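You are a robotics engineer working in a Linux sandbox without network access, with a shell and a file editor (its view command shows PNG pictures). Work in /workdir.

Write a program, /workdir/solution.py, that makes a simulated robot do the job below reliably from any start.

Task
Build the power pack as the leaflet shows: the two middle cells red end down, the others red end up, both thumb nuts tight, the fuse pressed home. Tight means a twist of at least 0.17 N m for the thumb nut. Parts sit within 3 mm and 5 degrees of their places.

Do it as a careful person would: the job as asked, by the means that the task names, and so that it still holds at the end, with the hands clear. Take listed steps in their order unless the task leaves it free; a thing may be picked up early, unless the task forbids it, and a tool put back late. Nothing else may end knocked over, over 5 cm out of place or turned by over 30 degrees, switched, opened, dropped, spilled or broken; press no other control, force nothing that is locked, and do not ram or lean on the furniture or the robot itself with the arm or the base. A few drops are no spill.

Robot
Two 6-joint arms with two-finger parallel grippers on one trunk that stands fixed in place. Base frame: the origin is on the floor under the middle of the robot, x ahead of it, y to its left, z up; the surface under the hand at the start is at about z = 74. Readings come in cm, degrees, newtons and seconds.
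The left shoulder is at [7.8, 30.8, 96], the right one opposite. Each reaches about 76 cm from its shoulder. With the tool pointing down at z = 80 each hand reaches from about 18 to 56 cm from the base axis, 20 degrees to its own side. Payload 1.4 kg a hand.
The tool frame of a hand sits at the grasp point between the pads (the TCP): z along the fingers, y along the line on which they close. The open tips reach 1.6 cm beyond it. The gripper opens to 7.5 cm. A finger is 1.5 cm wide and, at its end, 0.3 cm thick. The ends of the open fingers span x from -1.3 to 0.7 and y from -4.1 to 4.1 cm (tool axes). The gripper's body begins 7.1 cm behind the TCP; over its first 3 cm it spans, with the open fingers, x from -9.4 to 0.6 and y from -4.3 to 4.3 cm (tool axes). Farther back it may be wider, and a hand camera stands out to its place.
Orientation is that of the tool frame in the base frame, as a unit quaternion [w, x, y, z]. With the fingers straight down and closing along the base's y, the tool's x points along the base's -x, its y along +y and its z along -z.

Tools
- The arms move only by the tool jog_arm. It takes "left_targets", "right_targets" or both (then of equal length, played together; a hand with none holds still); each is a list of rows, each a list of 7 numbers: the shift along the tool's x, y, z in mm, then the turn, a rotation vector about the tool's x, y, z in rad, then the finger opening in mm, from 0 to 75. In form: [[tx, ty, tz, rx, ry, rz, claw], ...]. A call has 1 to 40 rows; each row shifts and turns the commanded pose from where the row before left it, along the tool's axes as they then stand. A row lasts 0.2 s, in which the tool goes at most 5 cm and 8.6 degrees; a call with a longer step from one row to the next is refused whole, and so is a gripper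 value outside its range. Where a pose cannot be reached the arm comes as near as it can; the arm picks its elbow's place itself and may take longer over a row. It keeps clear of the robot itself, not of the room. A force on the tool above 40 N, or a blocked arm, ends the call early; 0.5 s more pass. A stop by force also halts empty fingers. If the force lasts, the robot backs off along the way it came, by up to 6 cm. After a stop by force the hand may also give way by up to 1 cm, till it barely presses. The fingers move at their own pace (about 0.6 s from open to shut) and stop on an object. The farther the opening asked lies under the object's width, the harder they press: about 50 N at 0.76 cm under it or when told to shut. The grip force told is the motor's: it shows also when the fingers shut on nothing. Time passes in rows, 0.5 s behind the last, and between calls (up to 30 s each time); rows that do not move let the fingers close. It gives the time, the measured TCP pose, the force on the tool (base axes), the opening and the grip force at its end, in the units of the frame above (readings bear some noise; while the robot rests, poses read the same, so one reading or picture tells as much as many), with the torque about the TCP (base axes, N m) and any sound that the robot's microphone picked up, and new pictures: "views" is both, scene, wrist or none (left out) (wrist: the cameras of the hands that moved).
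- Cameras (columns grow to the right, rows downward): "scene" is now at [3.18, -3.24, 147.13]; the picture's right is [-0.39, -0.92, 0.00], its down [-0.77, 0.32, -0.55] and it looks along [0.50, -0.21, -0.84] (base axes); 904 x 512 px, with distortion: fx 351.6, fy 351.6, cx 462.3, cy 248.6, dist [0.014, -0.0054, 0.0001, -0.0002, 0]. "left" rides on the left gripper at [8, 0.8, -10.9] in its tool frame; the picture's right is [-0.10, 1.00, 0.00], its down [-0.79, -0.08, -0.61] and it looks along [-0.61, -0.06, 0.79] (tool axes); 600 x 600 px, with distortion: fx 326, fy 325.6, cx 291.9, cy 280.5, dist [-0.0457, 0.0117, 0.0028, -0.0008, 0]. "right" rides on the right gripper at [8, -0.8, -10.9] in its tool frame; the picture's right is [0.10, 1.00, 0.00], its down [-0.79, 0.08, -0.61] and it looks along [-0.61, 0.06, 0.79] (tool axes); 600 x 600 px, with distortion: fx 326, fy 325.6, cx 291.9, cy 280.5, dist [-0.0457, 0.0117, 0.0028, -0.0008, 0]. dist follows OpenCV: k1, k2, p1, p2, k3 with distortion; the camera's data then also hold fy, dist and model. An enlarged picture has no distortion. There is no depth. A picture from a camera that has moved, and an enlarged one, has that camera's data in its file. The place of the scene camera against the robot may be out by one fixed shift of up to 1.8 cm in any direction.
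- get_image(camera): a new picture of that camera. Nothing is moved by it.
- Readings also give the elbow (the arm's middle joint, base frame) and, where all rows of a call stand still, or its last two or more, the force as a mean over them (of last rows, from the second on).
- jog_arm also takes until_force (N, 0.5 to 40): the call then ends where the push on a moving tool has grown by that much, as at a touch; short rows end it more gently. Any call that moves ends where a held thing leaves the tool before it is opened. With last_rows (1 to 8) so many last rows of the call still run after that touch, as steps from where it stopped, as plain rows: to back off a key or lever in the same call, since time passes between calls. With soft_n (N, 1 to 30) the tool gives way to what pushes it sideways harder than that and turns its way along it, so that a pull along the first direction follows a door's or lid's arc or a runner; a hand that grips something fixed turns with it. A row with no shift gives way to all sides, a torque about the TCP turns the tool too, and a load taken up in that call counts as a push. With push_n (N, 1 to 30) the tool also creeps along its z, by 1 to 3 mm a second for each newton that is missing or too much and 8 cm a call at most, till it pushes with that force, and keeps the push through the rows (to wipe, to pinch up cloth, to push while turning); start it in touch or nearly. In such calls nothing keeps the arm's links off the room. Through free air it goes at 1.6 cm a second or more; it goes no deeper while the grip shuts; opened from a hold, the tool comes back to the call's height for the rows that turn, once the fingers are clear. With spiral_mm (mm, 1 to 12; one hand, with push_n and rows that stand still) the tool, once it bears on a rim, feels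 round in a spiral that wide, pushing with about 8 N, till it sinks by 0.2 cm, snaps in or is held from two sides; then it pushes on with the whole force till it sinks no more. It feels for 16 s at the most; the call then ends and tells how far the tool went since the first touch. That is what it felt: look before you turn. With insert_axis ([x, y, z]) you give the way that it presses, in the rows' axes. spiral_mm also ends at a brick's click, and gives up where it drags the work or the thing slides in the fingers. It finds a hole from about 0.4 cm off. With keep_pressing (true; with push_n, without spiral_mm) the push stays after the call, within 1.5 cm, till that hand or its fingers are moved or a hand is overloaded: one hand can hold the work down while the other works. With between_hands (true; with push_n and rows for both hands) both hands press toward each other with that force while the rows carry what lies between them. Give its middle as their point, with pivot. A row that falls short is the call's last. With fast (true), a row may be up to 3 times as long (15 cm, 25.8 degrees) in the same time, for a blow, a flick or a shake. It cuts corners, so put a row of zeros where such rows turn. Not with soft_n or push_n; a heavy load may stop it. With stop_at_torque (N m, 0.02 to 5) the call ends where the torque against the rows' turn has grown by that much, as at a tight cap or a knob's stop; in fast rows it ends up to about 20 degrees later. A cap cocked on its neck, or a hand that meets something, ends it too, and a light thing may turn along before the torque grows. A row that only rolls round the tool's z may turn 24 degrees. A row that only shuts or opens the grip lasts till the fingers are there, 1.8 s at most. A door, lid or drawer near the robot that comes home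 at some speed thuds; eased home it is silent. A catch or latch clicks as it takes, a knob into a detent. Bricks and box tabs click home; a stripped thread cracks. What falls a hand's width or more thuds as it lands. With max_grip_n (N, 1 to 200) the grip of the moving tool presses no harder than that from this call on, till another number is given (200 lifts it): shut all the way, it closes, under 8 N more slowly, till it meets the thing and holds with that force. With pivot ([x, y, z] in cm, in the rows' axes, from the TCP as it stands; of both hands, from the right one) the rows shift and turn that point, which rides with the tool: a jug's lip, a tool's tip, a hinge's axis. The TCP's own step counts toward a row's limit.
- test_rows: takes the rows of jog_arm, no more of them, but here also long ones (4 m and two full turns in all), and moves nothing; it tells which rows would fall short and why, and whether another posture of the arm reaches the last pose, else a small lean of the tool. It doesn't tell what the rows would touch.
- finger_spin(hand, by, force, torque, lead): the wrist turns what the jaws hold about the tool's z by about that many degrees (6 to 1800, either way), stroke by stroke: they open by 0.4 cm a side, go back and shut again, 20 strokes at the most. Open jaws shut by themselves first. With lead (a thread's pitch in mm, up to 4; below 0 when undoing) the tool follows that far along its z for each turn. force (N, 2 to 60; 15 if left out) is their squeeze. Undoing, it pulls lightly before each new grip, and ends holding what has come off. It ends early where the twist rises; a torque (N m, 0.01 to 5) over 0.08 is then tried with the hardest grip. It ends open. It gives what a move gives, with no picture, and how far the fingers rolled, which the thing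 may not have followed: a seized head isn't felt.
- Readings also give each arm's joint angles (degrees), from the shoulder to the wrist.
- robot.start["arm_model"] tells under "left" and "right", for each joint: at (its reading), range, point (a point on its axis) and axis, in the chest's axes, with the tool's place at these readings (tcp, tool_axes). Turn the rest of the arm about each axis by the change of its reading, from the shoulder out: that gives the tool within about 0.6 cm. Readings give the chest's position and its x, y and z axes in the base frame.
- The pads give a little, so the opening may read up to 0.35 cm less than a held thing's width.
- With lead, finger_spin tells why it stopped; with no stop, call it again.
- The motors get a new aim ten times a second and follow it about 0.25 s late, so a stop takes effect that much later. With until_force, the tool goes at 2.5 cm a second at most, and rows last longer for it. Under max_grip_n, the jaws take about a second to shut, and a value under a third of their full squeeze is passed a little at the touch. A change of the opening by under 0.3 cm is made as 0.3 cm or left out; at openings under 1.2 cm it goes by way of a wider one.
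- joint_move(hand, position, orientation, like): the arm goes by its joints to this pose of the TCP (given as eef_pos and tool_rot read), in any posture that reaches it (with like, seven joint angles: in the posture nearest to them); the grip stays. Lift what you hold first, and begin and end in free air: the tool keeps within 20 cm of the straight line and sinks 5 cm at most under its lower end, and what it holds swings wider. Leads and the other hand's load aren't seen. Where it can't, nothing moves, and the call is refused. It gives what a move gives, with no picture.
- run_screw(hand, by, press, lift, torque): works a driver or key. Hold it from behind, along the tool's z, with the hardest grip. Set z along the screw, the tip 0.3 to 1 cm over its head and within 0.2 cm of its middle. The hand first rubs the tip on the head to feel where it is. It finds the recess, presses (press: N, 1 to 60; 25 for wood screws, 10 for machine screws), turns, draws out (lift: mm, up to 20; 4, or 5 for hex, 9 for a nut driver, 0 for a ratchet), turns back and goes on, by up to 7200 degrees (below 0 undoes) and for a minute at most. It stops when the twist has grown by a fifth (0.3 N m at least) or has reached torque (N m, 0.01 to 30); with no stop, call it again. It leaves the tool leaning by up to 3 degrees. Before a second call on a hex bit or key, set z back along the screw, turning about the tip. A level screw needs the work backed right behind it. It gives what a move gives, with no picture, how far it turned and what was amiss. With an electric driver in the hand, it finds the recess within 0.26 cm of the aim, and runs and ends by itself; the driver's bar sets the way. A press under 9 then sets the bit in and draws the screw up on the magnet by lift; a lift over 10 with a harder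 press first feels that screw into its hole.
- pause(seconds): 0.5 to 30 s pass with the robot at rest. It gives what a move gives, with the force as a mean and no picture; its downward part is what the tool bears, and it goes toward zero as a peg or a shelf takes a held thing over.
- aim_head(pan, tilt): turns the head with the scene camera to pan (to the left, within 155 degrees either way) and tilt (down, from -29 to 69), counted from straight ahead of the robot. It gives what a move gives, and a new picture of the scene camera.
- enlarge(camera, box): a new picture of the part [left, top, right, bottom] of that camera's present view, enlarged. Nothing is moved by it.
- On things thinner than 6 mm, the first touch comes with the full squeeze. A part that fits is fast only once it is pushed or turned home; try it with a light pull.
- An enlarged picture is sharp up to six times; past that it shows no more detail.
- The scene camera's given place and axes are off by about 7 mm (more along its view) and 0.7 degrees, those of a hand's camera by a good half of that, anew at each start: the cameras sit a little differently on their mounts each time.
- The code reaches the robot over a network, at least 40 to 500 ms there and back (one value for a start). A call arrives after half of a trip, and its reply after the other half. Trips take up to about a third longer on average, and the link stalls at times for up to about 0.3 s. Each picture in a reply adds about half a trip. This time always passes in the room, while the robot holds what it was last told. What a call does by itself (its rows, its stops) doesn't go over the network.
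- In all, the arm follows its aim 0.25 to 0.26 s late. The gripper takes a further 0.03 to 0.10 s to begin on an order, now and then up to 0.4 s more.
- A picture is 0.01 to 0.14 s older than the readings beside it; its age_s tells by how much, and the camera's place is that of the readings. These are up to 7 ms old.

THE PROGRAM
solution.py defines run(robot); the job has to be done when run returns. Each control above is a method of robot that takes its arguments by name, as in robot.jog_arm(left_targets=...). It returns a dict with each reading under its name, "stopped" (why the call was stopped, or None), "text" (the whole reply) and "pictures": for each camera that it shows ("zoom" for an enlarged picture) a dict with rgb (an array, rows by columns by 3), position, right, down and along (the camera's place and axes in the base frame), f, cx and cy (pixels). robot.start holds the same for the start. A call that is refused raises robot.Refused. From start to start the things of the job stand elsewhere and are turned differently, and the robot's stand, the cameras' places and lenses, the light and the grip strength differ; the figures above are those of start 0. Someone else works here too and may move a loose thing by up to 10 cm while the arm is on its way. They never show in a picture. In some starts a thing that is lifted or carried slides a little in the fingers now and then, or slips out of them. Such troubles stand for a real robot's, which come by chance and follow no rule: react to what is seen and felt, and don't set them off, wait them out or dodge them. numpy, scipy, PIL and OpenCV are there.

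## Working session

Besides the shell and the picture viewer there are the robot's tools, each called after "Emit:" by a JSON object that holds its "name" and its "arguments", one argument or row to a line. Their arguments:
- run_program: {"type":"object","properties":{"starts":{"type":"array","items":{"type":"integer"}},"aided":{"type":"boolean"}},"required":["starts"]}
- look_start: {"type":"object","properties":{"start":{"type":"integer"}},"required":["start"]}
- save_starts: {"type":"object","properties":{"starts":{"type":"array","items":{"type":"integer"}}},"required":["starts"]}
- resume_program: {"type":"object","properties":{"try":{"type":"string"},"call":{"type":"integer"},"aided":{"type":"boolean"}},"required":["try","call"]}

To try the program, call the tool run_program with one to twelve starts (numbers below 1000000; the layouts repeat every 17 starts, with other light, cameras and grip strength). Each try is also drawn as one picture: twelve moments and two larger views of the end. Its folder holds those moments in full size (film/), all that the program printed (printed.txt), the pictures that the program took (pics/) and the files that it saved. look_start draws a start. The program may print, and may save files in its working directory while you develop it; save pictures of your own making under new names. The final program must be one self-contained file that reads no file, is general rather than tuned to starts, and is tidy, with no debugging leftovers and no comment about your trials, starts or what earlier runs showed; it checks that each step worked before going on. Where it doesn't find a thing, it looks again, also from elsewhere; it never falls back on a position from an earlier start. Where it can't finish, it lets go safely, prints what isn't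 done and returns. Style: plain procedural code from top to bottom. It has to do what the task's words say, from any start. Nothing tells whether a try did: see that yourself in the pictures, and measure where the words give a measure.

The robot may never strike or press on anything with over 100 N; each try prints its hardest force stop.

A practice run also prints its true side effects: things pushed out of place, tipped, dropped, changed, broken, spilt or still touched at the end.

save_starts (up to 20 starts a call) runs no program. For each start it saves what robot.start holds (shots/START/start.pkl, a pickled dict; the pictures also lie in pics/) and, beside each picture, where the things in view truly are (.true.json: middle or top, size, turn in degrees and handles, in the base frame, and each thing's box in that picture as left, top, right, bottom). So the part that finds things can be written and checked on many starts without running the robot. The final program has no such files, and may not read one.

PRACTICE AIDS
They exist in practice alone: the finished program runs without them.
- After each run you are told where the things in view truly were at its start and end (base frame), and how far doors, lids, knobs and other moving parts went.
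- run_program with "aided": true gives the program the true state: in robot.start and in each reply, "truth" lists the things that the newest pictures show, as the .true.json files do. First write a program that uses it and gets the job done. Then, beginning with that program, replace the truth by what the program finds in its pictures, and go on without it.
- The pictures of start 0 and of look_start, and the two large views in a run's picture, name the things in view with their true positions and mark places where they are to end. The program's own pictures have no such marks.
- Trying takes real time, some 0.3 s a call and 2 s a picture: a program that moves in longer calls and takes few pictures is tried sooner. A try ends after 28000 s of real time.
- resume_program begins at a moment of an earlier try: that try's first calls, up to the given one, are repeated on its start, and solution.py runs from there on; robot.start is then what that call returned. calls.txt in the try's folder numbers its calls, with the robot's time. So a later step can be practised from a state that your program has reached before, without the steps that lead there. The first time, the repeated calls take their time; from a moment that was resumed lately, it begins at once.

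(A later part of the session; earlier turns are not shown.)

```bash
cd /workdir/dev; cat src/h_plan.py
```

```text
# ----------------------------------------------------------------------------- grips

def grips(R, floor, width, leans, flips=(0,), final=False):
    """Ways to hold a part. R has z toward the hand and y along the closing; the fingertips end at the point floor.

    Each grip gives the tool's pose in the part's frame."""
    ways = []
    for flip, lean in itertools.product(flips, leans):
        hand = pointing(flip, lean)
        lowest = min((hand @ (x, 0, TIP))[2] for x in FINGER[0][1:3])
        tool_pose = pose(R, floor) @ pose(hand, (-(hand @ (0, 0, TIP - 0.3))[0], 0, -lowest))
        ways.append(dict(tool=tool_pose, up=R[:, 2], width=width, lean=lean, final=final and -15 < lean < 35,
                         cost=(abs(lean - 4) / 25) ** 2, doubt=0.0))
    return ways


LEANS = (0, 10, 20, 30, 40, -10, -20, -30)
UPRIGHT, ACROSS, OVERTURNED = np.eye(3), rz(90), rx(180)
GRIPS = {
    "base": [dict(g, up=-g["tool"][:3, 2]) for x, y in POSTS
             for g in grips(UPRIGHT, (x, y, 3.3), 1.12, (10, 20, 30, 40), range(30, 390, 60))],
    "cell": grips(UPRIGHT, (0, 0, 4.7), 1.84, LEANS, final=True) + grips(OVERTURNED, (0, 0, 1.8), 1.84, LEANS, final=True)
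            + [g for z in (1.4, 5.1, 3.25) for g in grips(ry(90), (-0.8, 0, z), 1.84, (0, 20, 40, -20), (0, 180))]
            + grips(ry(90) @ ACROSS, (-0.5, 0, 3.25), 6.5, (10, 25, 40), (0, 180)),
    "frame": grips(UPRIGHT, (0, 0, 0), 5.94, LEANS, final=True),
    "wide cap": grips(UPRIGHT, (0, 0, 0.15), 5.9, LEANS, final=True) + grips(ACROSS, (0, 0, 0.15), 5.2, LEANS)
                + grips(OVERTURNED @ ACROSS, (0, 0, 1.05), 5.2, LEANS) + grips(OVERTURNED, (0, 0, 1.05), 5.9, LEANS),
    "narrow cap": grips(UPRIGHT, (0, 0, 0.15), 5.9, LEANS, final=True) + grips(ACROSS, (0, 0, 0.15), 2.5, LEANS)
                  + grips(OVERTURNED @ ACROSS, (0, 0, 1.05), 2.5, LEANS) + grips(OVERTURNED, (0, 0, 1.05), 5.9, LEANS),
    "board": grips(UPRIGHT, (0, 0, 1.85), 1.17, LEANS, (0, 180), True)
             + grips(ACROSS, (0, 0, 1.8), 3.38, LEANS, (0, 180), True),
    "nut": grips(UPRIGHT, (0, 0, 0.25), 2.38, LEANS, final=True) + grips(OVERTURNED, (0, 0, 1.27), 2.38, LEANS),
    "fuse": grips(rx(-90) @ ACROSS, (0, -0.45, 2.0), 2.88, LEANS, (0, 180))
            + grips(UPRIGHT, (0, 0, 2.0), 0.9, (0, 10, 20), final=True),
}
for ways in GRIPS.values():
    for number, way in enumerate(ways):
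        way["name"] = number
PLAY = 1.4


def likenesses(kind, T, step=15):
    """The poses at which a part is the same as at T."""
    return [T @ pose(rz(turn)) for turn in range(0, 360, KINDS[kind]["period"] or step)]


# ----------------------------------------------------------------------------- planning

ROBOT_BODY = moved(body_of(ROBOT_PLATE), np.eye(4))


@functools.lru_cache(None)
def kind_body(kind):
    return body_of([s for s in KINDS[kind]["shape"] if np.ptp(s["corners"][:, 2]) > 0.05])


def body_at(kind, T):
    return moved(kind_body(kind), T)


def other_arm(bench, arm):
    return bench["arms"][arm is bench["arms"][0]]


def without(things, skip):
    return [thing for thing in things if not any(thing is other for other in skip)]


def standing(bench, but=()):
    """The known things that are in no hand, but these."""
    return without(bench["things"], list(but) + [arm["held"] for arm in bench["arms"]])


def obstacles(bench, but=()):
    return [body_at(thing["kind"], thing["pose"]) for thing in standing(bench, but)] + [ROBOT_BODY]


def hand_at(T, opening):
    return moved(hand_body(round(min(opening, 7.5), 1)), T)


def arm_bodies(arm, T):
    """The hand at pose T and what it holds."""
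    bodies = [hand_at(T, max(arm["width"], arm["claw"]))]
    return bodies + ([body_at(arm["held"]["kind"], T @ arm["hold"])] if arm["held"] else [])


def strain(margin):
    """The cost of coming within so many degrees of a joint's limit."""
    return 4 / (min(margin, 25) + 2)


def stance(hand, kind, T, grip, around, play=PLAY, rise=3.5, near=None):
    """The best pose for a hand on a part at T with a grip, its fingers open by play; or None.

    Gives its cost, the part's pose that fits the grip, and the tool's pose. Near a pose already chosen, less room will do.
    A part that lies on top of something may be taken less deep."""
    options, least_margin, least_space = [], *((3, 0.15) if near is None else (0, 0.02))
    bottom = move_points(T, kind_body(kind)["points"])[:, 2].min()
    for A, shy in itertools.product(likenesses(kind, T), (0, 0.35)[:1 + (bottom > TABLE + 0.5 and play == PLAY)]):
        up = A[:3, :3] @ grip["up"]
        A = lifted(A, shy, up)
        if up[2] > 0.68 and room(hand, A @ grip["tool"]) > least_margin:
            margin = min(room(hand, lifted(A @ grip["tool"], height, up)) for height in (0, rise))
            change = 0 if near is None else np.linalg.norm(difference(near, A @ grip["tool"])[3:])
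            cost = grip["cost"] + grip["doubt"] + strain(margin) + change + 3 * shy
            options += [(cost, A, up)] if margin > least_margin and change < 0.7 else []
    best, floor = None, min(TABLE, bottom) - 0.15
    for cost, A, up in sorted(options, key=lambda option: option[0]):
        if best and cost >= best["cost"]:
            break
        body = hand_at(A @ grip["tool"], grip["width"] + play)
        space = gap(body, around, 1.2) if body["low"][2] > floor else 0
        if space > least_space and gap(moved(body, pose(p=rise * up)), around, 1.0) > least_space:
            cost += 0.25 / space
            if not best or cost < best["cost"]:
                best = dict(cost=cost, hand=hand, grip=grip, part=A, tool=A @ grip["tool"], up=up)
    return best


@functools.lru_cache(None)
def meetings(kind, giver, give, take):
    """The easiest poses at which a part can pass from one hand's grip to the other's. The grips are told by name."""
    give, take, taker = GRIPS[kind][give], GRIPS[kind][take], OTHER[giver]
    holding, options = hand_at(give["tool"], give["width"] + 0.8), []
    turns = [turn for turn in likenesses(kind, np.eye(4), 30)
             if all(gap(hand_at(pose(p=back * turn[:3, :3] @ take["up"]) @ turn @ take["tool"], take["width"] + PLAY),
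                        [holding], 1) > 0.45 for back in (0, 1.5, 3))]
    for x, swing, dip, roll in itertools.product((34, 39), (-30, -10, 10, 30), (-10, 5, 20, 40), range(0, 360, 30)):
        A = pose(rz(swing + 90 * SIDE[taker]) @ ry(90 + dip) @ rz(roll), (x, 0, TABLE + 16))
        margin = room(giver, A)
        for turn in turns if margin > 8 else ():
            T = A @ inv(give["tool"])
            options.append((min(margin, room(taker, T @ turn @ take["tool"])), T, turn))
    return sorted((option for option in options if option[0] > 8), key=lambda option: -option[0])[:12]


def meeting(kind, giver, give, take, around):
    """Where two hands can pass a part from the grip give to the grip take, or None."""
    for _, T, turn in meetings(kind, giver, give["name"], take["name"]):
        for lift in (-3, 0, 3, 6, 9):
            P = pose(p=lift * UP) @ T
            back = pose(p=3 * (P @ turn)[:3, :3] @ take["up"])
            poses = [(giver, P @ give["tool"])] + [(OTHER[giver], A @ P @ turn @ take["tool"]) for A in (np.eye(4), back)]
            margin = min(room(hand, A) for hand, A in poses)
            if margin > 7 and all(body["low"][2] > TABLE + 3 and gap(body, around) > 2.5
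                                  for body in (hand_at(A, 5) for _, A in poses)):
                return dict(part=P, turn=turn, take=take, cost=3 * strain(margin))
    return None


def onward(job, hand, grip):
    """How a part gets to its seat from a grip of a hand: by this hand, or passed to the other. None if neither."""
    key = (hand, grip["name"])
    if key not in job["ways"]:
        way = next((s for s in job["seatings"] if s["hand"] == hand and s["grip"] is grip), None)
        takers = [s for s in job["seatings"] if s["hand"] != hand and s["grip"]["up"] @ grip["up"] < 0.5]
        for seating in takers if not way else ():
            if not way or 3.3 + seating["cost"] < way["cost"]:
                place = meeting(job["kind"], hand, grip, seating["grip"], job["around"])
                if place and (not way or 3 + seating["cost"] + place["cost"] < way["cost"]):
                    way = dict(cost=3 + seating["cost"] + place["cost"], meeting=place)
        job["ways"][key] = way
    return job["ways"][key]


def make_job(bench, kind, goal, rise, gone=()):
    """What is to be planned for a part that belongs at goal, once some things are gone: all ways to hold it there, the best first."""
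    around = obstacles(bench, gone)
    seatings = [stance(hand, kind, goal, grip, around, 0.6, rise) for hand in SIDE for grip in GRIPS[kind] if grip["final"]]
    return dict(kind=kind, around=around, ways={}, seatings=sorted(filter(None, seatings), key=lambda s: s["cost"]))


def best_pick(kind, T, around, job=None, hands=SIDE):
    """The best way to pick up a part at T, with what follows for the job counted in; or None."""
    picks = filter(None, (stance(hand, kind, T, grip, around) for hand in hands for grip in GRIPS[kind]))
    best = None
    for pick in sorted(picks, key=lambda p: p["cost"]):
        if best and pick["cost"] >= best["total"]:
            break
        way = job and onward(job, pick["hand"], pick["grip"])
        pick.update(total=pick["cost"] + (way["cost"] if way else 8 if job else 0), leads_on=bool(way))
        best = min(best or pick, pick, key=lambda p: p["total"])
    return best


def distance_from(mask):
    return cv2.distanceTransform(1 - mask, cv2.DIST_L2, 5) / MAP_SCALE


def free_ground(bench, part):
    """A map of how far each place on the table is from anything but this part, in cm."""
    taken = 1 - bench["bare"]
    for thing in standing(bench, [part]):
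        footprint(corners_of(shape_of(thing), thing["pose"]), taken)
    taken[:, :int((20 - MAP_CORNER[0]) * MAP_SCALE)] = 1
    return distance_from(taken)


def on_map(chart, points):
    index = ((np.asarray(points)[..., :2] - MAP_CORNER) * MAP_SCALE).round().astype(int).clip(0, np.subtract(MAP_SIZE, 1))
    return chart[index[..., 1], index[..., 0]]


# The room that a part is given on the table, from other things and from the ground that is reserved for the base.
ROOMY, SCANT, ANYWHERE = (1.8, 3.8), (1.2, 0.7), (0.7, -np.inf)


def resting_place(bench, part, hand, grip, job, margins):
    """Where a hand can put a part down: near by, with room around it, and so that the job can go on from there."""
    kind, around = part["kind"], obstacles(bench, [part])
    free = np.minimum(free_ground(bench, part) - margins[0], distance_from(bench["reserved"]) - margins[1])
    ways = [way["pose"][:3, :3] @ rz(turn) for way in KINDS[kind]["ways"] for turn in (0, 180)] + [UPRIGHT, OVERTURNED]
    flat = max(ways, key=lambda R: (R @ grip["up"])[2].round(2))
    points = kind_body(kind)["points"] @ flat.T
    offset = np.r_[-(points.min(0) + points.max(0))[:2] / 2, TABLE - points[:, 2].min()]
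    places = np.array(list(itertools.product(np.arange(24, 62), np.arange(-50, 42), [0])))
    places = places[on_map(free, places) > np.ptp(points, axis=0)[:2].min() / 2]
    reaches = {side: np.hypot(places[:, 0] - 6, places[:, 1] - 30 * SIDE[side]) for side in SIDE}
    costs = (np.hypot(*(places - part["pose"][:3, 3])[:, :2].T) / 40 + np.maximum(reaches[hand] - 44, 0) / 4
             + np.maximum(reaches[OTHER[hand]] - 44, 0) / (8 if job and not onward(job, hand, grip) else 60)
             + 4 / np.clip(on_map(free, places) + 1.8, 0.1, 8))
    best, tried = None, []
    for k in np.argsort(costs):
        if len(tried) == 10 or (best and best["leads_on"] and len(tried) > 1):
            break
        if any(np.linalg.norm(places[k] - p) < 5 for p in tried):
            continue
        yaws = [yaw for yaw in range(0, 360 if KINDS[kind]["period"] or flat[2, 2] ** 2 < 0.5 else 1, 15)
                if on_map(free, (points[::5] + offset) @ rz(yaw).T + places[k]).min() > 0]
        tried += [places[k]] * bool(yaws)
        puts = [stance(hand, kind, pose(rz(yaw), places[k]) @ pose(flat, offset), grip, around) for yaw in yaws]
        for put in sorted(filter(None, puts), key=lambda s: s["cost"])[::1 if job else 99]:
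            again = best_pick(kind, put["part"], around, job)
            if again:
                put.update(total=costs[k] + put["cost"] + again["total"], leads_on=again["leads_on"] or not job)
                best = min(best or put, put, key=lambda s: s["total"])
    return best


def best_rest(bench, part, hand, grip, job, choices=(ROOMY, SCANT, ANYWHERE)):
    """A resting place with as much room as can be had, but above all one from which the job can go on; or None."""
    best = None
    for rank, margins in enumerate(choices):
        put = None if best and (best["leads_on"] or margins is ANYWHERE) else resting_place(bench, part, hand, grip, job, margins)
        if put and (not best or put["leads_on"]):
            best = dict(put, total=put["total"] + 2 * rank)
    return best


def tips_on(R, point):
    """The tool's pose with the shut fingertips on a point."""
    return pose(R, point) @ pose(p=(-0.1, 0, -TIP))


def plan_drag(bench, part, limit):
    """A shift over the table after which a part can be picked up at a cost under limit, and a hand's pose on top of it.

    As a last resort, it is a shift that may topple the part."""
    kind, T, around, free = part["kind"], part["pose"], obstacles(bench, [part]), free_ground(bench, part)
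    body, options = body_at(kind, T), []
    for shift in (length * level(T)[:3, :3] @ rz(turn)[:, 0] for length in (3, 5, 8, 12) for turn in range(0, 360, 30)):
        if on_map(free, body["points"] + shift).min() > 0.6 and all(
                gap(moved(body, pose(p=share * shift)), around, 1) > min(gap(body, around, 1), 0.6) - 0.1 for share in (0.15, 0.4, 0.7)):
            pick = best_pick(kind, pose(p=shift) @ T, around)
            cost = pick["total"] if pick else 50 + np.ptp(body["points"] @ unit(shift))
            options += [(cost + np.linalg.norm(shift) / 10, shift)] if cost < limit else []
    plumb = np.linspace(np.r_[middle_of(part)[:2], body["high"][2]], middle_of(part), 12)
    top = next((point for point in plumb if outside(body, point[None]) < 0.05), plumb[-1])
    for _, shift in sorted(options, key=lambda option: option[0])[:4]:
        touches = []
        for hand, yaw, lean, sway in itertools.product(SIDE, range(0, 360, 30), (15, 35, -5), (0, -15, 15)):
            A = tips_on(rz(yaw) @ rx(sway) @ pointing(0, lean), top)
            poses = [pose(p=place + height * UP) @ A for place in (0, shift) for height in (0, 2.5)]
            margin = min(room(hand, P) for P in poses)
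            space = min(gap(hand_at(P, 0), around, 2) for P in poses) if margin > 4 else 0
            touches += [(strain(margin) + 1 / space + (abs(lean - 15) + abs(sway)) / 50, hand, A)] if space > 0.3 else []
        if touches:
            return (*min(touches, key=lambda touch: touch[0])[1:], shift)
    return None


def raised(hand, q, height):
    """Joint angles near q with the tool at no less than this height, drawn in as far as the reach asks."""
    T = forward(hand, q)
    inward = unit(np.array([6 - T[0, 3], 30 * SIDE[hand] - T[1, 3], 0]))
    for pull in range(0, 16, 2):
        A = pose(p=max(height - T[2, 3], 0) * UP + pull * inward) @ T
        if room(hand, A) > 1:
            return inverse(hand, A)
    return q + (0, -max(height - T[2, 3], 0), 0, 0, 0, 0)


def backed(hand, q, distance):
    """Joint angles with the tool drawn back along its fingers, by this distance or as far as it reaches."""
    poses = [forward(hand, q) @ pose(p=-back * UP) for back in np.linspace(distance, 0, 4)]
    return next((inverse(hand, T) for T in poses if room(hand, T) > 1), q)


def detours(hand, start, goal):
    """The corners, in joint angles, of ways from start to goal: over the top, by the parking place, and round about."""
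    for back, home in ((0, ()), (0, (park_pose(hand),)), (8, ())):
        a, b = (backed(hand, q, back) for q in (start, goal))
        for height in (0, 16, 24) if home else (0, 8, 12, 16, 20, 25, 30):
            yield start, a, raised(hand, a, TABLE + height), *home, raised(hand, b, TABLE + height), b, goal
    for swerve in np.random.default_rng(0).normal(0, 22, (150, 6)):
        by = np.clip((a + b) / 2 + swerve, LOW + 9, HIGH - 9)
        if forward(hand, by)[2, 3] > TABLE + 16 and forward(hand, by)[0, 3] > 18:
            yield start, a, by, b, goal


def route(bench, arm, goal):
    """Joint angles along a way to the joint angles goal that keeps the hand and its load off everything."""
    hand, other = arm["hand"], other_arm(bench, arm)
    around = obstacles(bench) + arm_bodies(other, tool(other))

    def clearance(T):
        return min(min(gap(body, around), body["low"][2] - TABLE) for body in arm_bodies(arm, T))

    ends = [(T[:3, 3], clearance(T)) for T in (tool(arm), forward(hand, goal))]
    best = (-np.inf, None)
    for tried, corners in enumerate(map(np.array, detours(hand, arm["q"], goal))):
        for _ in range(2):
            cut = np.stack([0.8 * corners[:-1] + 0.2 * corners[1:], 0.2 * corners[:-1] + 0.8 * corners[1:]], 1)
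            corners = np.r_[corners[:1], cut.reshape(-1, 6), corners[-1:]]
        path = [q for a, b in zip(corners, corners[1:]) if abs(a - b).max() > 1e-6 for q in between(a, b)] or [goal]
        spare = 0.0
        for q in path:
            T = forward(hand, q)
            needed = min(2.4, *(room_there - 0.2 + 0.25 * np.linalg.norm(T[:3, 3] - place) for place, room_there in ends))
            spare = min(spare, clearance(T) - needed)
            if spare < best[0]:
                break
        best = max(best, (spare, path), key=lambda option: option[0])
        if best[0] >= (0 if tried < 16 else -0.7):
            break
    need(best[0] > -1.6, "there is no free way for the %s hand" % hand)
    return best[1]
```

```bash
cd /workdir/dev; cat src/i_hand.py; cat src/m_run.py
```

```text
# ----------------------------------------------------------------------------- moving about

def move(arm, path, speed, **options):
    stopped = drive(arm, paced(arm, path, speed), **options)
    need(not stopped, "the %s hand was stopped: %s" % (arm["hand"], stopped))


def glide(arm, T, speed=8.0, **options):
    """Moves the tool along a straight line."""
    path = straight(arm["hand"], tool(arm), T)
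    need(path, "a move leaves the %s arm's reach" % arm["hand"])
    move(arm, path, speed, **options)


def fly(bench, arm, q):
    """Goes to these joint angles by a free way. An arm that has been missing its aim takes it afresh."""
    if abs(arm["sag"]).max() > 0.4:
        renew_aim(arm)
    move(arm, route(bench, arm, q), 24)
    if abs(arm["sag"]).max() > 0.4:
        renew_aim(arm)


def park(bench, arm):
    if abs(arm["q"] - park_pose(arm["hand"])).max() > 4:
        fly(bench, arm, park_pose(arm["hand"]))


def travel(bench, arm, T, alone=True):
    """Takes a hand to a pose through free air, by itself unless the other hand is to stay."""
    need(room(arm["hand"], T) > -1, "a place is out of the %s arm's reach" % arm["hand"])
    if alone:
        park(bench, other_arm(bench, arm))
    fly(bench, arm, inverse(arm["hand"], T))


def lift(arm, height, up=UP, speed=7.0):
    """Lifts the tool along up, by height or as far as the arm reaches."""
    poses = [lifted(tool(arm), share * height, up) for share in (1, 0.85, 0.7, 0.55, 0.4)]
    glide(arm, next((T for T in poses if inverse(arm["hand"], T) is not None), poses[0]), speed)


# ----------------------------------------------------------------------------- close looks

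def company(bench, but=()):
    """All known things but these, with the poses of the held ones brought up to date."""
    for arm in bench["arms"]:
        if arm["held"]:
            arm["held"]["pose"] = tool(arm) @ arm["hold"]
    return without(bench["things"], but)


def forget(bench, thing):
    bench["things"] = without(bench["things"], [thing])
    bench["last_seen"][thing["kind"]] = middle_of(thing)


def close_look(bench, arm, things, margin):
    """A picture of these things from a hand, in which the other hand is known to be in the way."""
    company(bench)
    picture = look(arm, np.concatenate([corners_of(shape_of(thing), thing["pose"]) for thing in things]), margin)
    other = other_arm(bench, arm)
    if np.linalg.norm(tool(other)[:3, 3] - tool(arm)[:3, 3]) < 25:
        picture["own"] += placed(hand_outline(round(other["width"], 1)), inv(picture["frame"]) @ tool(other))
    return picture


def locate(bench, picture, thing, reach):
    """Finds a thing on the table again, within reach of where it was. Tells whether it is there."""
    kind, rest = thing["kind"], company(bench, [thing])
    turns = (0, -7, 7) if KINDS[kind]["period"] or thing["pose"][2, 2] ** 2 < 0.9 else (0,)
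    spread = np.maximum(leeway(kind), (1, 1, 0.2, 5, 5, 8) if thing.get("askew") else (1, 1, 0.3, 1.2, 1.2, 1))
    T, score = track(picture, shape_of(thing), thing["pose"], turns, reach, rest, spread, slack=0.2)
    found = [T] * (score > 0.55)
    if kind == "nut" and 0.3 < score < 0.8:  # it may have tipped onto its rim
        found += spot(picture, kind, rest, footprint(corners_of(NUT, T)), least=max(score + 0.12, 0.7))
    thing["pose"] = found[-1] if found else thing["pose"]
    return bool(found)


def find_again(bench, part, picture, reach):
    if not locate(bench, picture, part, reach):
        forget(bench, part)
        raise Trouble("the %s is not where it was" % part["kind"])


def see_hold(bench, arm, picture, margin=0.05):
    """Measures how a part lies between the fingers. A new pose must fit better than the last by margin.

    Tells whether the part is seen."""
    part, hand = arm["held"], tool(arm)
    shape, T, rest = shape_of(part), hand @ arm["hold"], company(bench, [part])
    others = in_sight(picture, T, 8, rest)
    best = (T, fit(picture, shape, T, hand, (1e-3,) * 6, others, (0.1,))[1] + margin)
    if best[1] < 1:
        best = max(best, fit(picture, shape, T, hand, (0.2, 0.15, 0.2, 1, 2.5, 1), others, (0.4, 0.2)), key=lambda f: f[1])
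    if best[1] < 0.75:
        slid, score = track(picture, shape, T, (0, -8, 8, -16, 16), 1.5, rest, (0.5, 0.5, 0.15, 1, 1, 6),
                            hand[:3, :3] @ rx(90), 0.15)
        best = max(best, (slid, score - 0.08), key=lambda f: f[1])
    if best[1] > 0.4:
        arm["hold"] = inv(hand) @ best[0]
    return best[1] > 0.4


def check_hold(bench, arm, picture=None, margin=0.05):
    picture = picture or close_look(bench, arm, [arm["held"]], 1.5)
    need(see_hold(bench, arm, picture, margin), "the %s is not seen between the fingers" % arm["held"]["kind"])


def mounted(bench):
    """The parts that sit on the base."""
    return [thing for thing in bench["things"] if "seat" in thing]


def set_base(bench, T):
    bench["base"]["pose"] = T
    for thing in mounted(bench):
        thing["pose"] = T @ thing["seat"]


def pack(bench):
    return [bench["base"]] + mounted(bench)


def pack_shape(bench):
    return BASE + [s for thing in mounted(bench) for s in placed(shape_of(thing), thing["seat"])]


def see_pack(bench, picture, reach=0.0):
    """Measures the pose of the base with all that sits on it: afresh within reach, or else with care from the last."""
    T, shape, rest = bench["base"]["pose"], pack_shape(bench), company(bench, pack(bench))
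    found, score = fit(picture, shape, T, T @ pose(p=5 * UP), (0.2, 0.2, 0.15, 0.5, 0.5, 0.8) if not reach
                       else (0.6, 0.6, 0.4, 1.5, 1.5, 3), in_sight(picture, T, 11, rest), (max(reach / 4, 0.3), 0.2))
    if score < 0.7 and reach:
        found, score = max((found, score), track(picture, shape, T, (0, -6, 6), reach, rest, (1, 1, 0.4, 1.5, 1.5, 5)),
                           key=lambda f: f[1])
    need(score >= (0.5 if reach else 0.35), "the base is not where it was")
    if score >= 0.5:
        set_base(bench, found)


# ----------------------------------------------------------------------------- picking up and putting down

def grasp(arm, part, grip, T, up, rise):
    """Comes onto a part along up, to tool pose T, and shuts the fingers on it."""
    for height in (rise, 2.0):
        above = lifted(T, height, up)
        if np.linalg.norm(np.cross(tool(arm)[:3, 3] - above[:3, 3], up)) > 0.25 or height < rise:
            glide(arm, above)
        glide(arm, T, 6, free=False)
        miss = difference(tool(arm), T)
        if (abs(miss[:3]) < (0.25, 0.35, 0.25)).all():
            break
    need((abs(miss[:3]) < (0.6, 0.7, 0.45)).all(), "the fingers do not get round the %s" % part["kind"])
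    set_fingers(arm, 0)
    if not -0.45 < arm["width"] - grip["width"] < 0.25:
        set_fingers(arm, grip["width"] + PLAY)
        lift(arm, rise, up)
        raise Trouble("the fingers did not shut on the %s" % part["kind"])
    offset = difference(tool(arm), T) * (1, 0, 1, 0, 1, 0)
    part.update(askew=False, fallen=False)
    arm.update(held=part, grip=grip, hold=nudge(np.eye(4), offset) @ inv(grip["tool"]))


def release(arm, up, rise, play=PLAY):
    """Opens the fingers and draws them off along up."""
    arm["held"] = None
    set_fingers(arm, arm["grip"]["width"] + play)
    lift(arm, rise, up)


def pick_up(bench, part, plan):
    """Picks up a part as planned, unless a close look at it and at what is next to it shows no room for the fingers."""
    arm, grip, kind = bench["arms"][plan["hand"] == "left"], plan["grip"], part["kind"]
    arm["claw"] = min(grip["width"] + PLAY, 7.5)
    bench["tried"].append(grip)
    travel(bench, arm, lifted(plan["tool"], 3.5, plan["up"]))
    near = [thing for thing in standing(bench, [part] + pack(bench)) if thing["kind"] != "leaflet"
            and gap(hand_at(plan["tool"], arm["claw"]), [body_at(thing["kind"], thing["pose"])]) < 1.5]
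    picture = close_look(bench, arm, [part], 3.5)
    find_again(bench, part, picture, 2.0)
    for thing in near:
        locate(bench, picture, thing, 1.2)
    fresh = stance(arm["hand"], kind, part["pose"], grip, obstacles(bench, [part]), near=plan["tool"])
    if not fresh:
        grip["doubt"] += 0.6
        return
    grasp(arm, part, grip, fresh["tool"], fresh["up"], 3.5)
    lift(arm, 4.5 if part["pose"][2, 3] > TABLE + 4 else 3.0)
    check_hold(bench, arm, margin=-0.05)


def put_down(bench, arm, job=None):
    """Sets what a hand holds on a free spot of the table."""
    company(bench)
    part, put = arm["held"], best_rest(bench, arm["held"], arm["hand"], arm["grip"], job)
    need(put, "there is no place to put the %s down" % part["kind"])
    travel(bench, arm, lifted(put["part"], 2.0) @ inv(arm["hold"]))
    see_hold(bench, arm, close_look(bench, arm, [part], 1.5))
    glide(arm, lifted(put["part"], -0.25) @ inv(arm["hold"]), 4, free=False)
    part["pose"] = pose(put["part"][:3, :3], (tool(arm) @ arm["hold"])[:3, 3])
    release(arm, UP, 3.5)


def drag(bench, part, hand, T, shift):
    """Draws a part out into the open, with the shut fingertips on top of it."""
    arm, before = bench["arms"][hand == "left"], middle_of(part)
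    arm["claw"] = 3.0
    travel(bench, arm, lifted(T, 2.5))
    find_again(bench, part, close_look(bench, arm, [part], 3.5), 2.0)
    T = pose(p=(middle_of(part) - before) * (1, 1, 0)) @ T
    set_fingers(arm, 0)
    glide(arm, lifted(T, 0.8))
    glide(arm, lifted(T, -0.2), 3, free=False)
    glide(arm, lifted(pose(p=shift) @ T, -0.2), 3, free=False, press=3)
    lift(arm, 2.5)
    set_fingers(arm, 3.0)
    part["pose"] = pose(p=0.7 * shift) @ part["pose"]
    find_again(bench, part, close_look(bench, arm, [part], 4.5), 0.7 * np.linalg.norm(shift) + 0.5)


def hand_over(bench, giver, place):
    """Passes a part to the other hand, which takes it from another side."""
    taker, part, take = other_arm(bench, giver), giver["held"], place["take"]
    bench["tried"].append(take)
    travel(bench, giver, place["part"] @ inv(giver["hold"]))
    check_hold(bench, giver)
    taker["claw"] = take["width"] + PLAY
    T = tool(giver) @ giver["hold"] @ place["turn"]
    travel(bench, taker, T @ lifted(take["tool"], 3.5, take["up"]), alone=False)
    picture = close_look(bench, taker, [part], 2.5)
    T, score = track(picture, shape_of(part), T, (0,), 1.5, [], (0.6, 0.6, 0.3, 0.5, 0.5, 0.5), picture["frame"][:3, :3], 0.15)
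    need(score > 0.5, "the %s hand does not see the %s that it is to take" % (taker["hand"], part["kind"]))
    grasp(taker, part, take, T @ take["tool"], T[:3, :3] @ take["up"], 3.5)
    release(giver, (tool(giver) @ giver["hold"])[:3, :3] @ giver["grip"]["up"], 4.0)
    park(bench, giver)


# ----------------------------------------------------------------------------- keeping track of the bench

def open_bench(robot, arms):
    """Parks the arms, calibrates them and the head's camera by the base, and finds all things."""
    for arm in arms:
        move(arm, between(arm["q"], park_pose(arm["hand"])), 20)
    picture = prepare(overview(robot))
    seen = spot(picture, "base", [], table_top(picture), spread=(2, 2, 2, 0.7, 0.7, 8), least=0.6)
    need(seen, "the base is not in sight")
    base = dict(kind="base", pose=calibrate(arms, level(seen[0])))
    bench = dict(robot=robot, arms=arms, base=base, things=[base], head_error=base["pose"] @ inv(seen[0]),
                 last_seen={}, reserved=np.zeros(MAP_SIZE[::-1], np.uint8))
    chart_bench(bench, dict(picture, frame=bench["head_error"] @ picture["frame"]))
    return bench


def missing(bench, kinds):
    return [kind for kind in kinds if lack(bench, kind)]


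def lookouts(bench, place, count):
    """Arms and poses of their hands, well clear of everything, from which a place is seen."""
    arm = bench["arms"][int(place[1] > 0)]
    poses = [forward(arm["hand"], q) for q in sighting_poses(arm["hand"], place, count)]
    return [(arm, T) for T in poses if gap(hand_at(T, 7.5), obstacles(bench)) > 2.5]


def go_and_stand(bench, arm, T):
    arm["claw"] = 7.5
    travel(bench, arm, T)


def size_up(bench, part, eye):
    """Looks from another side at a part that was seen from eye alone, to tell how far off it lies."""
    place, rest = middle_of(part), company(bench, [part])
    ray = unit(place - eye)

    def merit(lookout):
        camera = lookout[1] @ lookout[0]["mount"]
        outline = contour(shape_of(part), inv(camera) @ part["pose"], in_sight(dict(frame=camera), part["pose"], 8, rest))[0]
        return len(outline) * min(np.linalg.norm(np.cross(ray, unit(place - camera[:3, 3]))), 0.5)

    for arm, T in sorted(lookouts(bench, place, 8), key=merit)[-1:]:
        go_and_stand(bench, arm, T)
        picture = close_look(bench, arm, [part], 3.5)
        T, score = seek(picture, part["kind"], rest, place, [lifted(part["pose"], slide, ray) for slide in (0, -1, 1)])
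        if score > 0.6:
            part["pose"] = T
            sight_line = unit(middle_of(part) - picture["frame"][:3, 3])
            miss, slope = np.cross(ray, place - middle_of(part)), np.cross(ray, sight_line)
            part["pose"] = lifted(T, np.clip(miss @ slope / (slope @ slope + 0.08), -1.5, 1.5), sight_line)
        elif score < 0.35:
            forget(bench, part)


def look_for(bench, arm, kinds):
    """Looks from where a hand stands for the missing parts of these kinds."""
    wide, things, known = hand_picture(arm, 0, 0, np.inf), bench["things"], len(bench["things"])
    for kind in missing(bench, kinds):
        flat = spot(wide, kind, things, bench["table"], lack(bench, kind), least=0.7)
        seats = [bench["base"]["pose"] @ step["seat"] for step in STEPS if step["kind"] == kind and not part_of(bench, step)]
        for place in [T[:3, 3] for T in flat] + odd_places(wide, kind, things, bench["table"])[:lack(bench, kind) + 1]:
            if lack(bench, kind):
                T, score = seek(look(arm, [place], np.ptp(kind_body(kind)["points"]) / 2 + 4), kind, things, place, flat + seats)
                things += [dict(kind=kind, pose=T, askew=True, fallen=True)] if score > 0.68 else []
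    for part in things[known:]:
        size_up(bench, part, wide["frame"][:3, 3])


def hunt(bench, kinds, afar=True):
    """Looks with the hands' cameras for the missing parts of these kinds: where they were last seen, then all over the table."""
    places = [bench["last_seen"][kind][:2] for kind in kinds if kind in bench["last_seen"]] + [bench["base"]["pose"][:2, 3]]
    for x, y in places + afar * [(30, -3), (30, 3), (50, -8), (50, 8), (34, -30), (34, 28), (55, -35), (55, 25)]:
        for arm, T in lookouts(bench, np.array([x, y, TABLE]), 3) if missing(bench, kinds) else ():
            if missing(bench, kinds):
                go_and_stand(bench, arm, T)
                look_for(bench, arm, kinds)
    bench["last_seen"].clear()


def survey(bench):
    """Looks from the head whether all is where it was, and forgets the parts that are not."""
    picture = prepare(overview(bench["robot"]))
    picture["frame"] = bench["head_error"] @ picture["frame"]
    shape, rest, T = pack_shape(bench), company(bench, pack(bench)), bench["base"]["pose"]
    found, score = track(picture, shape, T, (0,), 1.0, rest, (1, 1, 0.3, 0.5, 0.5, 3))
    if score < 0.6:
        found, score = max((found, score), track(picture, shape, T, range(-45, 46, 9), 11, [], (1, 1, 0.3, 0.5, 0.5, 5), slack=0.4),
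                           key=lambda f: f[1])
    if score > 0.45 and np.linalg.norm(found - T) > 0.6:
        set_base(bench, level(found))
    for thing in standing(bench, pack(bench)):
        if thing["kind"] in COUNTS:
            hidden = len(contour(shape_of(thing), inv(picture["frame"]) @ thing["pose"],
                                 in_sight(picture, thing["pose"], 8, company(bench, [thing])))[0]) < 30
            seen = dict(thing)
            if not locate(dict(bench, things=company(bench, [thing])), picture, seen, 1.0) and not hidden:
                forget(bench, thing)
            elif np.linalg.norm((middle_of(seen) - middle_of(thing))[:2]) > 0.8:
                thing.update(seen)
    find_missing(bench, picture, FIXTURES)


def clear_hands(bench):
    """Notes what has slipped out of the fingers, lifts the hands off the work and parks them."""
    company(bench)
    for arm in bench["arms"]:
        set_fingers(arm, arm["claw"])
        if has_lost(arm):
            forget(bench, arm["held"])
            arm["held"] = None
        if not arm["held"] and arm["claw"] == 0:
            set_fingers(arm, arm["width"] + 1.0)
        if tool(arm)[2, 3] < TABLE + 16:
            T = forward(arm["hand"], raised(arm["hand"], arm["q"], tool(arm)[2, 3] + 6))
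            drive(arm, paced(arm, straight(arm["hand"], tool(arm), T) or [inverse(arm["hand"], T)], 6))
    for arm in bench["arms"]:
        renew_aim(arm)
        park(bench, arm)


def persist(bench, action, *details):
    """Does a piece of the work. After trouble, it takes stock and tries again, and shuns the grips that have failed.

    Tells whether it is done."""
    for grip in itertools.chain(*GRIPS.values()):
        grip["doubt"] = 0.0
    for attempt in range(7):
        bench["tried"] = []
        try:
            if attempt:
                clear_hands(bench)
                survey(bench)
                lost = [kind for kind in PARTS if kind in bench["last_seen"]]
                if holder(bench) and (attempt > 1 or lost):
                    put_down(bench, holder(bench))
                hunt(bench, lost, afar=False)
            action(bench, *details)
            return True
        except (Trouble, bench["robot"].Refused) as trouble:
            print("Trouble:", trouble)
            for grip in bench["tried"]:
                grip["doubt"] += 0.6
    return False


def let_go(bench):
    """Puts down what is still held, and takes the hands away from the work."""
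    for _ in range(3):
        try:
            clear_hands(bench)
            if not holder(bench):
                return
            put_down(bench, holder(bench))
        except (Trouble, bench["robot"].Refused) as trouble:
            print("Trouble:", trouble)


# ----------------------------------------------------------------------------- the job

def run(robot):
    arms, bench = [make_arm(robot, hand) for hand in ("right", "left")], None
    work = [("set up the base", ready_base, ())]
    for step in STEPS:
        work.append(("fit the " + step["name"], seat_part, (step,)))
        work += [("tighten the " + step["name"], tighten, (step,))] * (step["kind"] == "nut")
    for _ in range(3):
        try:
            bench = bench or open_bench(robot, arms)
        except Trouble as trouble:
            print("Trouble:", trouble)
    while bench and work and persist(bench, work[0][1], *work[0][2]):
        work.pop(0)
    if bench:
        let_go(bench)
    print("Not done: " + ", ".join(name for name, _, _ in work) if work else "The pack is built.")
```

```bash
cd /workdir/dev; cat src/j_build.py src/k_nut.py
```

```text
# ----------------------------------------------------------------------------- the leaflet's steps
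# For each part: its seat on the base, how far above that it first touches, how high it is brought in,
# and for a close fit, how far from its middle that fit lies. A nut's seat is where its thread begins to bite.

def make_step(name, kind, at, entry, rise, span=None, R=None):
    return dict(name=name, kind=kind, seat=pose(R, at), entry=entry, rise=rise, span=span)


STEPS = [make_step("middle cell %d" % (k + 1), "cell", (*at, 7.75), 1.35, 7.5, R=OVERTURNED) for k, at in enumerate(SOCKETS[:2])]
STEPS += [make_step("outer cell %d" % (k + 1), "cell", (*at, 1.25), 1.35, 7.5) for k, at in enumerate(SOCKETS[2:])]
STEPS += [make_step("spacer frame", "frame", (0, 0, 6.22), 3.65, 5.2, POST),
          make_step("wide cap", "wide cap", (-COLUMN / 2, 0, 7.1), 0.65, 3.8, 3),
          make_step("narrow cap", "narrow cap", (COLUMN, 0, 7.1), 0.65, 3.8, 3),
          make_step("board", "board", (0, 0, 7.05), 2.85, 4.4, POST)]
STEPS += [make_step("thumb nut %d" % (k + 1), "nut", (*at, 9.25), 0.62, 2.9, 0.1) for k, at in enumerate(POSTS)]
STEPS += [make_step("fuse", "fuse", (0, 0, 8.85), 1.07, 3.4, 1.3)]
SHIFTS = [(0, 0)] * 2 + [r * rz(turn)[:2, 0] for r in (0.08, 0.15) for turn in (0, 180, 90, 270, 45, 225)]


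def loose(bench, kind):
    return [thing for thing in standing(bench) if thing["kind"] == kind and "seat" not in thing]


def holder(bench):
    """The arm that holds something, or None."""
    return next((arm for arm in bench["arms"] if arm["held"]), None)


def strays(bench):
    """The loose parts that lie on the base or lean over it."""
    back, size = inv(bench["base"]["pose"]), BASE[0]["corners"].max(0)[:2] - 0.3
    return [part for part in standing(bench, pack(bench))
            if part.get("askew") and (abs(body_at(part["kind"], back @ part["pose"])["points"][:, :2]) < size).all(1).any()]


def take(bench, parts, job, shunned=()):
    """Picks up the handiest of these parts, a fallen one first. One that is hemmed in is drawn into the open, or its neighbour is taken."""
    picks = [(best_pick(part["kind"], part["pose"], obstacles(bench, [part]), job if job["kind"] == part["kind"] else None), part)
             for part in parts]
    plan, part = min(picks, key=lambda pick: pick[0]["total"] - 20 * pick[1].get("fallen", 0) if pick[0] else np.inf)
    kind, cost = part["kind"], plan["cost"] if plan else np.inf
    bearable = {"nut": 4, "board": 4, "cell": np.inf if part["pose"][2, 2] ** 2 > 0.5 else 99}.get(kind, 2.3)
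    easing = cost > bearable and plan_drag(bench, part, cost - 1.2)
    if easing:
        drag(bench, part, *easing)
    elif plan:
        pick_up(bench, part, plan)
    else:
        neighbours = [thing for thing in standing(bench, [*parts, *shunned, *pack(bench)]) if thing["kind"] in PARTS
                      and gap(body_at(kind, part["pose"]), [body_at(thing["kind"], thing["pose"])], 6) < 5]
        need(neighbours, "no %s can be picked up" % kind)
        bench["reserved"] |= cv2.dilate(footprint(corners_of(shape_of(part), part["pose"])), np.ones((25, 25)))
        take(bench, neighbours, job, [*parts, *shunned])


def fetch(bench, step):
    """Gets a part for a step into a grip from which it can be seated. Gives the arm and its seating."""
    kind = step["kind"]
    if not holder(bench) and not loose(bench, kind):
        hunt(bench, [kind])
    job = make_job(bench, kind, bench["base"]["pose"] @ step["seat"], step["rise"], strays(bench))
    need(job["seatings"], "no hand can reach the place of the %s" % step["name"])
    for _ in range(10):
        arm = holder(bench)
        wanted = arm and arm["held"]["kind"] == kind and not strays(bench)
        way = wanted and onward(job, arm["hand"], arm["grip"])
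        if way and "meeting" in way:
            hand_over(bench, arm, way["meeting"])
        elif way:
            return arm, way
        elif arm:
            put_down(bench, arm, job if wanted else None)
        else:
            need(strays(bench) or loose(bench, kind), "no %s is to be found" % kind)
            take(bench, strays(bench) or loose(bench, kind), job)
    raise Trouble("the %s does not get into a grip that fits its place" % kind)


def height_over(bench, arm, seat):
    return (inv(bench["base"]["pose"]) @ tool(arm) @ arm["hold"])[2, 3] - seat[2, 3]


def over(bench, arm, seat, height, shift=(0, 0)):
    """The tool's pose that has the held part at this height over its seat."""
    return bench["base"]["pose"] @ pose(p=(*shift, height)) @ seat @ inv(arm["hold"])


def sight(bench, arm, reach=0.0):
    """Measures the held part and the pack in one picture."""
    picture = close_look(bench, arm, [arm["held"], bench["base"]], 0.5 + reach)
    check_hold(bench, arm, picture)
    see_pack(bench, picture, reach)


def bring(bench, arm, step, seating):
    """Brings the held part over its seat, looking past it at the pack on the way. Gives the seat that suits the grip."""
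    seat = min(likenesses(step["kind"], step["seat"], 5),
               key=lambda A: np.linalg.norm(difference(bench["base"]["pose"] @ A, seating["part"])[3:]))
    aside = 8 if step["kind"] in ("frame", "wide cap", "board") else 0
    views = [over(bench, arm, seat, step["rise"]) @ pose(p=(0, y, 0)) for y in (-aside, aside)]
    travel(bench, arm, max(views, key=lambda T: room(arm["hand"], T) - 0.01 * T[0, 3]))
    sight(bench, arm, 2.0)
    need(gap(hand_at(over(bench, arm, seat, 0), arm["width"] + 0.4), obstacles(bench)) > -0.1,
         "the %s has slid too far in the fingers" % step["kind"])
    glide(arm, over(bench, arm, seat, step["rise"]))
    return seat


def enter(bench, arm, step, seat, shift):
    """Lines the held part up just over where it first touches, and lowers it a little. Tells whether it went in."""
    entry = step["entry"]
    if step["span"]:
        hover(arm, over(bench, arm, seat, entry, shift), 0.6)
        for tries in range(7):
            sight(bench, arm)
            goal = over(bench, arm, seat, entry, shift) @ arm["hold"]
            if not trim(arm, goal, step["span"], 0.055 + 0.008 * tries):
                break
        dip(arm, goal, 0.8)
    else:
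        glide(arm, over(bench, arm, seat, entry + 0.5, shift))
        sight(bench, arm)
        glide(arm, over(bench, arm, seat, entry - 0.7, shift), 3, free=False)
    return height_over(bench, arm, seat) < entry - 0.27


def sink(bench, arm, seat):
    """Lowers a part that has gone in, stage by stage. Tells whether it got down to its seat."""
    start = height_over(bench, arm, seat)
    for height in np.linspace(start, -0.25, max(int(start / 1.1), 0) + 2)[1:]:
        glide(arm, over(bench, arm, seat, height), 3, free=False)
        if height_over(bench, arm, seat) > height + 0.55:
            return False
    return True


def push_home(bench, arm, seat):
    """Pushes the fuse in, ever harder once its blades have found the slot. Tells whether they have."""
    goal = inverse(arm["hand"], lifted(tool(arm), -height_over(bench, arm, seat)))
    for force in (2, 10, 18, 27):
        drive(arm, between(arm["q"], goal, 4), free=False, press=force)
        if height_over(bench, arm, seat) > 0.85:
            break
    drive(arm, [arm["q"]], free=False)
    return height_over(bench, arm, seat) < 0.85


def tamp(bench, arm, part, T, force):
    """Presses with the shut fingertips on the middle of a part that sits too high, at T."""
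    corners = corners_of(shape_of(part), T)
    tips = tips_on(tool(arm)[:3, :3], np.r_[T[:2, 3], corners[:, 2].max()])
    opening = arm["claw"]
    set_fingers(arm, 0)
    glide(arm, lifted(tips, 1.2))
    for share in (0, 0.35, 0.7, 1):
        drive(arm, between(arm["q"], inverse(arm["hand"], lifted(tips, -0.4)), 4), free=False, press=share * force)
    drive(arm, [arm["q"]], free=False)
    lift(arm, 3.0)
    set_fingers(arm, opening)


def seat_error(bench, arm, part):
    """How far a part on the pack lies from its seat: along the base's axes in cm, and its tilt in degrees."""
    picture = close_look(bench, arm, [bench["base"], part], 1.0)
    see_pack(bench, picture, 1.0)
    T, score = track(picture, shape_of(part), part["pose"], (0,), 0.8, company(bench, [part]), (0.5, 0.5, 0.5, 3, 3, 5), slack=0.15)
    if score < 0.4:
        forget(bench, part)
        raise Trouble("the %s is not seen in its place" % part["kind"])
    tilt = np.degrees(np.linalg.norm(np.cross(T[:3, 2], part["pose"][:3, 2])))
    return (inv(bench["base"]["pose"]) @ T)[:3, 3] - part["seat"][:3, 3], tilt, T


def place_part(bench, step):
    """Fetches a step's part, puts it in its place and lets go."""
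    arm, seating = fetch(bench, step)
    part, seat = arm["held"], bring(bench, arm, step, seating)
    arm["snap_heard"] = False
    for shift in SHIFTS:
        entered = enter(bench, arm, step, seat, shift)
        if push_home(bench, arm, seat) if step["kind"] == "fuse" else entered and sink(bench, arm, seat):
            break
        lift(arm, max(step["entry"] + 0.6 - height_over(bench, arm, seat), 0.8), speed=4)
    else:
        raise Trouble("the %s does not go into its place" % step["name"])
    part.update(seat=seat, step=step["name"])
    set_base(bench, bench["base"]["pose"])
    release(arm, UP, 4.0, 1.0)
    return arm


def part_of(bench, step):
    """The part that has been put in the place of a step, or None."""
    return next((thing for thing in mounted(bench) if thing["step"] == step["name"]), None)


def note_fallen_in(bench, step):
    """Takes a part that has fallen right into the place of a step for the part of that step."""
    for part, seat in itertools.product(loose(bench, step["kind"]), likenesses(step["kind"], step["seat"], 5)):
        off = difference(bench["base"]["pose"] @ seat, part["pose"])
        if part.get("fallen") and (abs(off) < (0.6, 0.6, 1.2, 0.15, 0.15, 0.1)).all() and not part_of(bench, step):
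            part.update(seat=seat, step=step["name"], fallen=False, pose=bench["base"]["pose"] @ seat)


def stand_over(bench, step):
    """Brings a hand over the part that is in the place of a step. Gives the arm."""
    part = part_of(bench, step)
    seatings = make_job(bench, step["kind"], part["pose"], min(step["rise"], 4.0), [part])["seatings"]
    need(seatings, "no hand can reach the place of the %s" % step["name"])
    arm = bench["arms"][seatings[0]["hand"] == "left"]
    arm.update(claw=seatings[0]["grip"]["width"] + 1.0, snap_heard=False)
    travel(bench, arm, lifted(seatings[0]["tool"], min(step["rise"], 4.0)))
    return arm


def seat_part(bench, step):
    """Puts a step's part in its place unless it is there, and looks whether it sits right."""
    note_fallen_in(bench, step)
    arm = stand_over(bench, step) if part_of(bench, step) else place_part(bench, step)
    part = part_of(bench, step)
    shift, tilt, T = seat_error(bench, arm, part)
    slack, is_fuse = 0.55 if step["kind"] == "cell" else 0.3, step["kind"] == "fuse"
    if (shift[2] > slack or is_fuse and not arm["snap_heard"]) and np.hypot(*shift[:2]) < slack and step["kind"] != "nut":
        tamp(bench, arm, part, T, 27 if is_fuse else 5)
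        shift, tilt, T = seat_error(bench, arm, part)
    if np.hypot(*shift[:2]) > slack + 0.05 or shift[2] > slack + 0.1 or tilt > 6:
        del part["seat"]
        part.update(pose=T, askew=True)
        raise Trouble("the %s does not sit right" % step["name"])


# ----------------------------------------------------------------------------- screwing a nut down
# The pack stands loose on the table. While a nut is wrung tight, the hand bears down on it, or the pack would turn along.

PITCH, NUT_HOME, SNUG, TIGHT = 0.1, 8.65, 0.125, 0.28


def on_nut(nut, turn, height=0.0):
    """The tool's pose on a nut that sits on its rod, turned clockwise by turn."""
    return nut["pose"] @ pose(pointing(-turn), (0, 0, 0.62 + TIP + height))


def stroke_ends(bench, hand, nut):
    """The first and the last turn of the longest stroke that a hand can make round a nut."""
    around, poses = obstacles(bench, pack(bench)), {turn: on_nut(nut, turn) for turn in range(0, 360, 4)}
    rolls = sorted((inverse(hand, T)[5], turn) for turn, T in poses.items()
                   if min(room(hand, lifted(T, z)) for z in (0, 2.5)) > 6 and gap(hand_at(T, 4), around) > 1)
    rolls = np.reshape(rolls, (-1, 2))
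    turns = max(np.split(rolls[:, 1], np.flatnonzero(np.diff(rolls[:, 0]) > 9) + 1), key=len)
    return turns[:1].sum() + np.array([0, 4 * max(len(turns) - 1, 0)])


def swing(arm, nut, turns, heights=(0,), press=0.0):
    """Rolls the hand round a nut from one turn to another, through a series of heights.

    While it presses on the nut it goes slowly, so as not to drag the pack about."""
    n = int(abs(turns[1] - turns[0]) / (7.2 if press else 15)) + 3
    pace = np.minimum(1, np.minimum(np.arange(n) + 1, np.arange(n)[::-1] + 0.7) / 2.5)
    path = [inverse(arm["hand"], on_nut(nut, np.interp(s, (0, 1), turns), np.interp(s, np.linspace(0, 1, len(heights)), heights)))
            for s in np.cumsum(pace) / pace.sum()]
    need(all(q is not None for q in path), "the nut is out of the %s arm's reach" % arm["hand"])
    stopped = drive(arm, path, fast=not press, free=not press, press=press)
    need(not stopped, "the hand on the nut was stopped: %s" % stopped)


def turn_of(arm, nut, ends):
    """How far round a nut the hand stands, counted like the ends of its stroke."""
    R = (inv(on_nut(nut, ends.mean())) @ tool(arm))[:3, :3]
    return ends.mean() + np.degrees(np.arctan2(R[1, 0], R[0, 0]))


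def see_nut(bench, arm, nut, swung=0):
    """Measures the pose of the pack, which may have swung round the nut by so many degrees, and the nut's height on its rod."""
    picture, shape = close_look(bench, arm, [bench["base"], nut], 0.7), pack_shape(bench)
    fits, others = [], in_sight(picture, nut["pose"], 15, company(bench, pack(bench)))
    for turn in range(0, int(swung), 7):
        T = nut["pose"] @ pose(rz(-turn)) @ inv(nut["pose"]) @ bench["base"]["pose"]
        fits.append(fit(picture, shape, T, nut["pose"], (0.4, 0.4, 0.15, 0.5, 0.5, 4), others))
        if fits[-1][1] > 0.62:
            break
    if fits:
        set_base(bench, max(fits, key=lambda f: f[1])[0])
    see_pack(bench, picture, 1.5)
    others = in_sight(picture, nut["pose"], 2, company(bench, [nut]))
    starts = [lifted(nut["pose"], NUT_HOME + height - nut["seat"][2, 3]) for height in (0.05, 0.3, 0.55)]
    T, score = max((fit(picture, NUT, A, A, (0.05, 0.05, 0.2, 0.5, 0.5, 0.5), others, (0.2,)) for A in starts), key=lambda f: f[1])
    need(score > 0.4, "the nut is not seen on its rod")
    nut.update(seat=lifted(nut["seat"], T[2, 3] - nut["pose"][2, 3]), pose=lifted(nut["pose"], T[2, 3] - nut["pose"][2, 3]))


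def is_tight(twists):
    """Whether the twists that were felt since a nut got snug show it to be tight."""
    return len(twists) > 2 and np.mean(twists[-2:]) > TIGHT or len(twists) > 9 and np.mean(twists[-6:]) > TIGHT - 0.06


def screw_on(arm, nut, ends):
    """Turns the gripped nut to the end of the stroke, or till it is tight: the nearer to its seat, the shorter the steps."""
    turn, twists, press = ends[0], nut["twists"], 6
    while turn < ends[1] and not is_tight(twists) and len(twists) < 13 and arm["width"] > 1.9:
        while twists and press < 26:
            press += 10
            swing(arm, nut, (turn, turn), press=press)
        left = nut["seat"][2, 3] - NUT_HOME - PITCH * (turn - ends[0]) / 360
        last, turn = turn, min(turn + (4 if twists else max(30, 360 * (left - 0.2) / PITCH)), ends[1])
        swing(arm, nut, (last, turn), press=press)
        twists.append(arm["reply"][arm["hand"] + "_ft_torque"][2])
        if np.mean(twists[-3:]) < SNUG:
            twists.clear()
            press = 6


def tighten(bench, step):
    """Screws a step's nut down till it is tight, and looks whether it is down."""
    if not part_of(bench, step):
        seat_part(bench, step)
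    nut = part_of(bench, step)
    nut["twists"] = nut.get("twists", [])[-3:]
    arm = max(bench["arms"], key=lambda a: np.ptp(stroke_ends(bench, a["hand"], nut)) - np.linalg.norm(tool(a) - nut["pose"]))
    ends, arm["claw"] = stroke_ends(bench, arm["hand"], nut), 3.9
    need(np.ptp(ends) > 40, "no hand has room to turn the nut")
    travel(bench, arm, on_nut(nut, ends[0], 2.5))
    see_nut(bench, arm, nut)
    for _ in range(int(3600 / np.ptp(ends)) + 4):
        if is_tight(nut["twists"]) or len(nut["twists"]) > 12:
            break
        ends = stroke_ends(bench, arm["hand"], nut)
        for _ in range(2):
            miss = difference(tool(arm), on_nut(nut, ends[0]))
            if np.linalg.norm(miss[:3]) > 0.27 or abs(miss[5]) > 0.1:
                swing(arm, nut, (turn_of(arm, nut, ends), ends[0]), (max(miss[2], 0.6), 0.5, 0))
        set_fingers(arm, 0)
        need(arm["width"] > 1.9, "the fingers did not shut on the nut")
        try:
            screw_on(arm, nut, ends)
        finally:
            drive(arm, [arm["q"]], 1, free=False)
            arm["claw"] = 3.9
        turn = turn_of(arm, nut, ends)
        swing(arm, nut, (turn, ends[0]), (0.2, 0.5, 0.5, 0.5, 0.5, 0))
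        see_nut(bench, arm, nut, turn - ends[0] + 8)
    lift(arm, 2.5)
    need(is_tight(nut["twists"]), "the nut does not get tight")
    need(nut["seat"][2, 3] < NUT_HOME + 0.25, "the nut has jammed before it is down")
```

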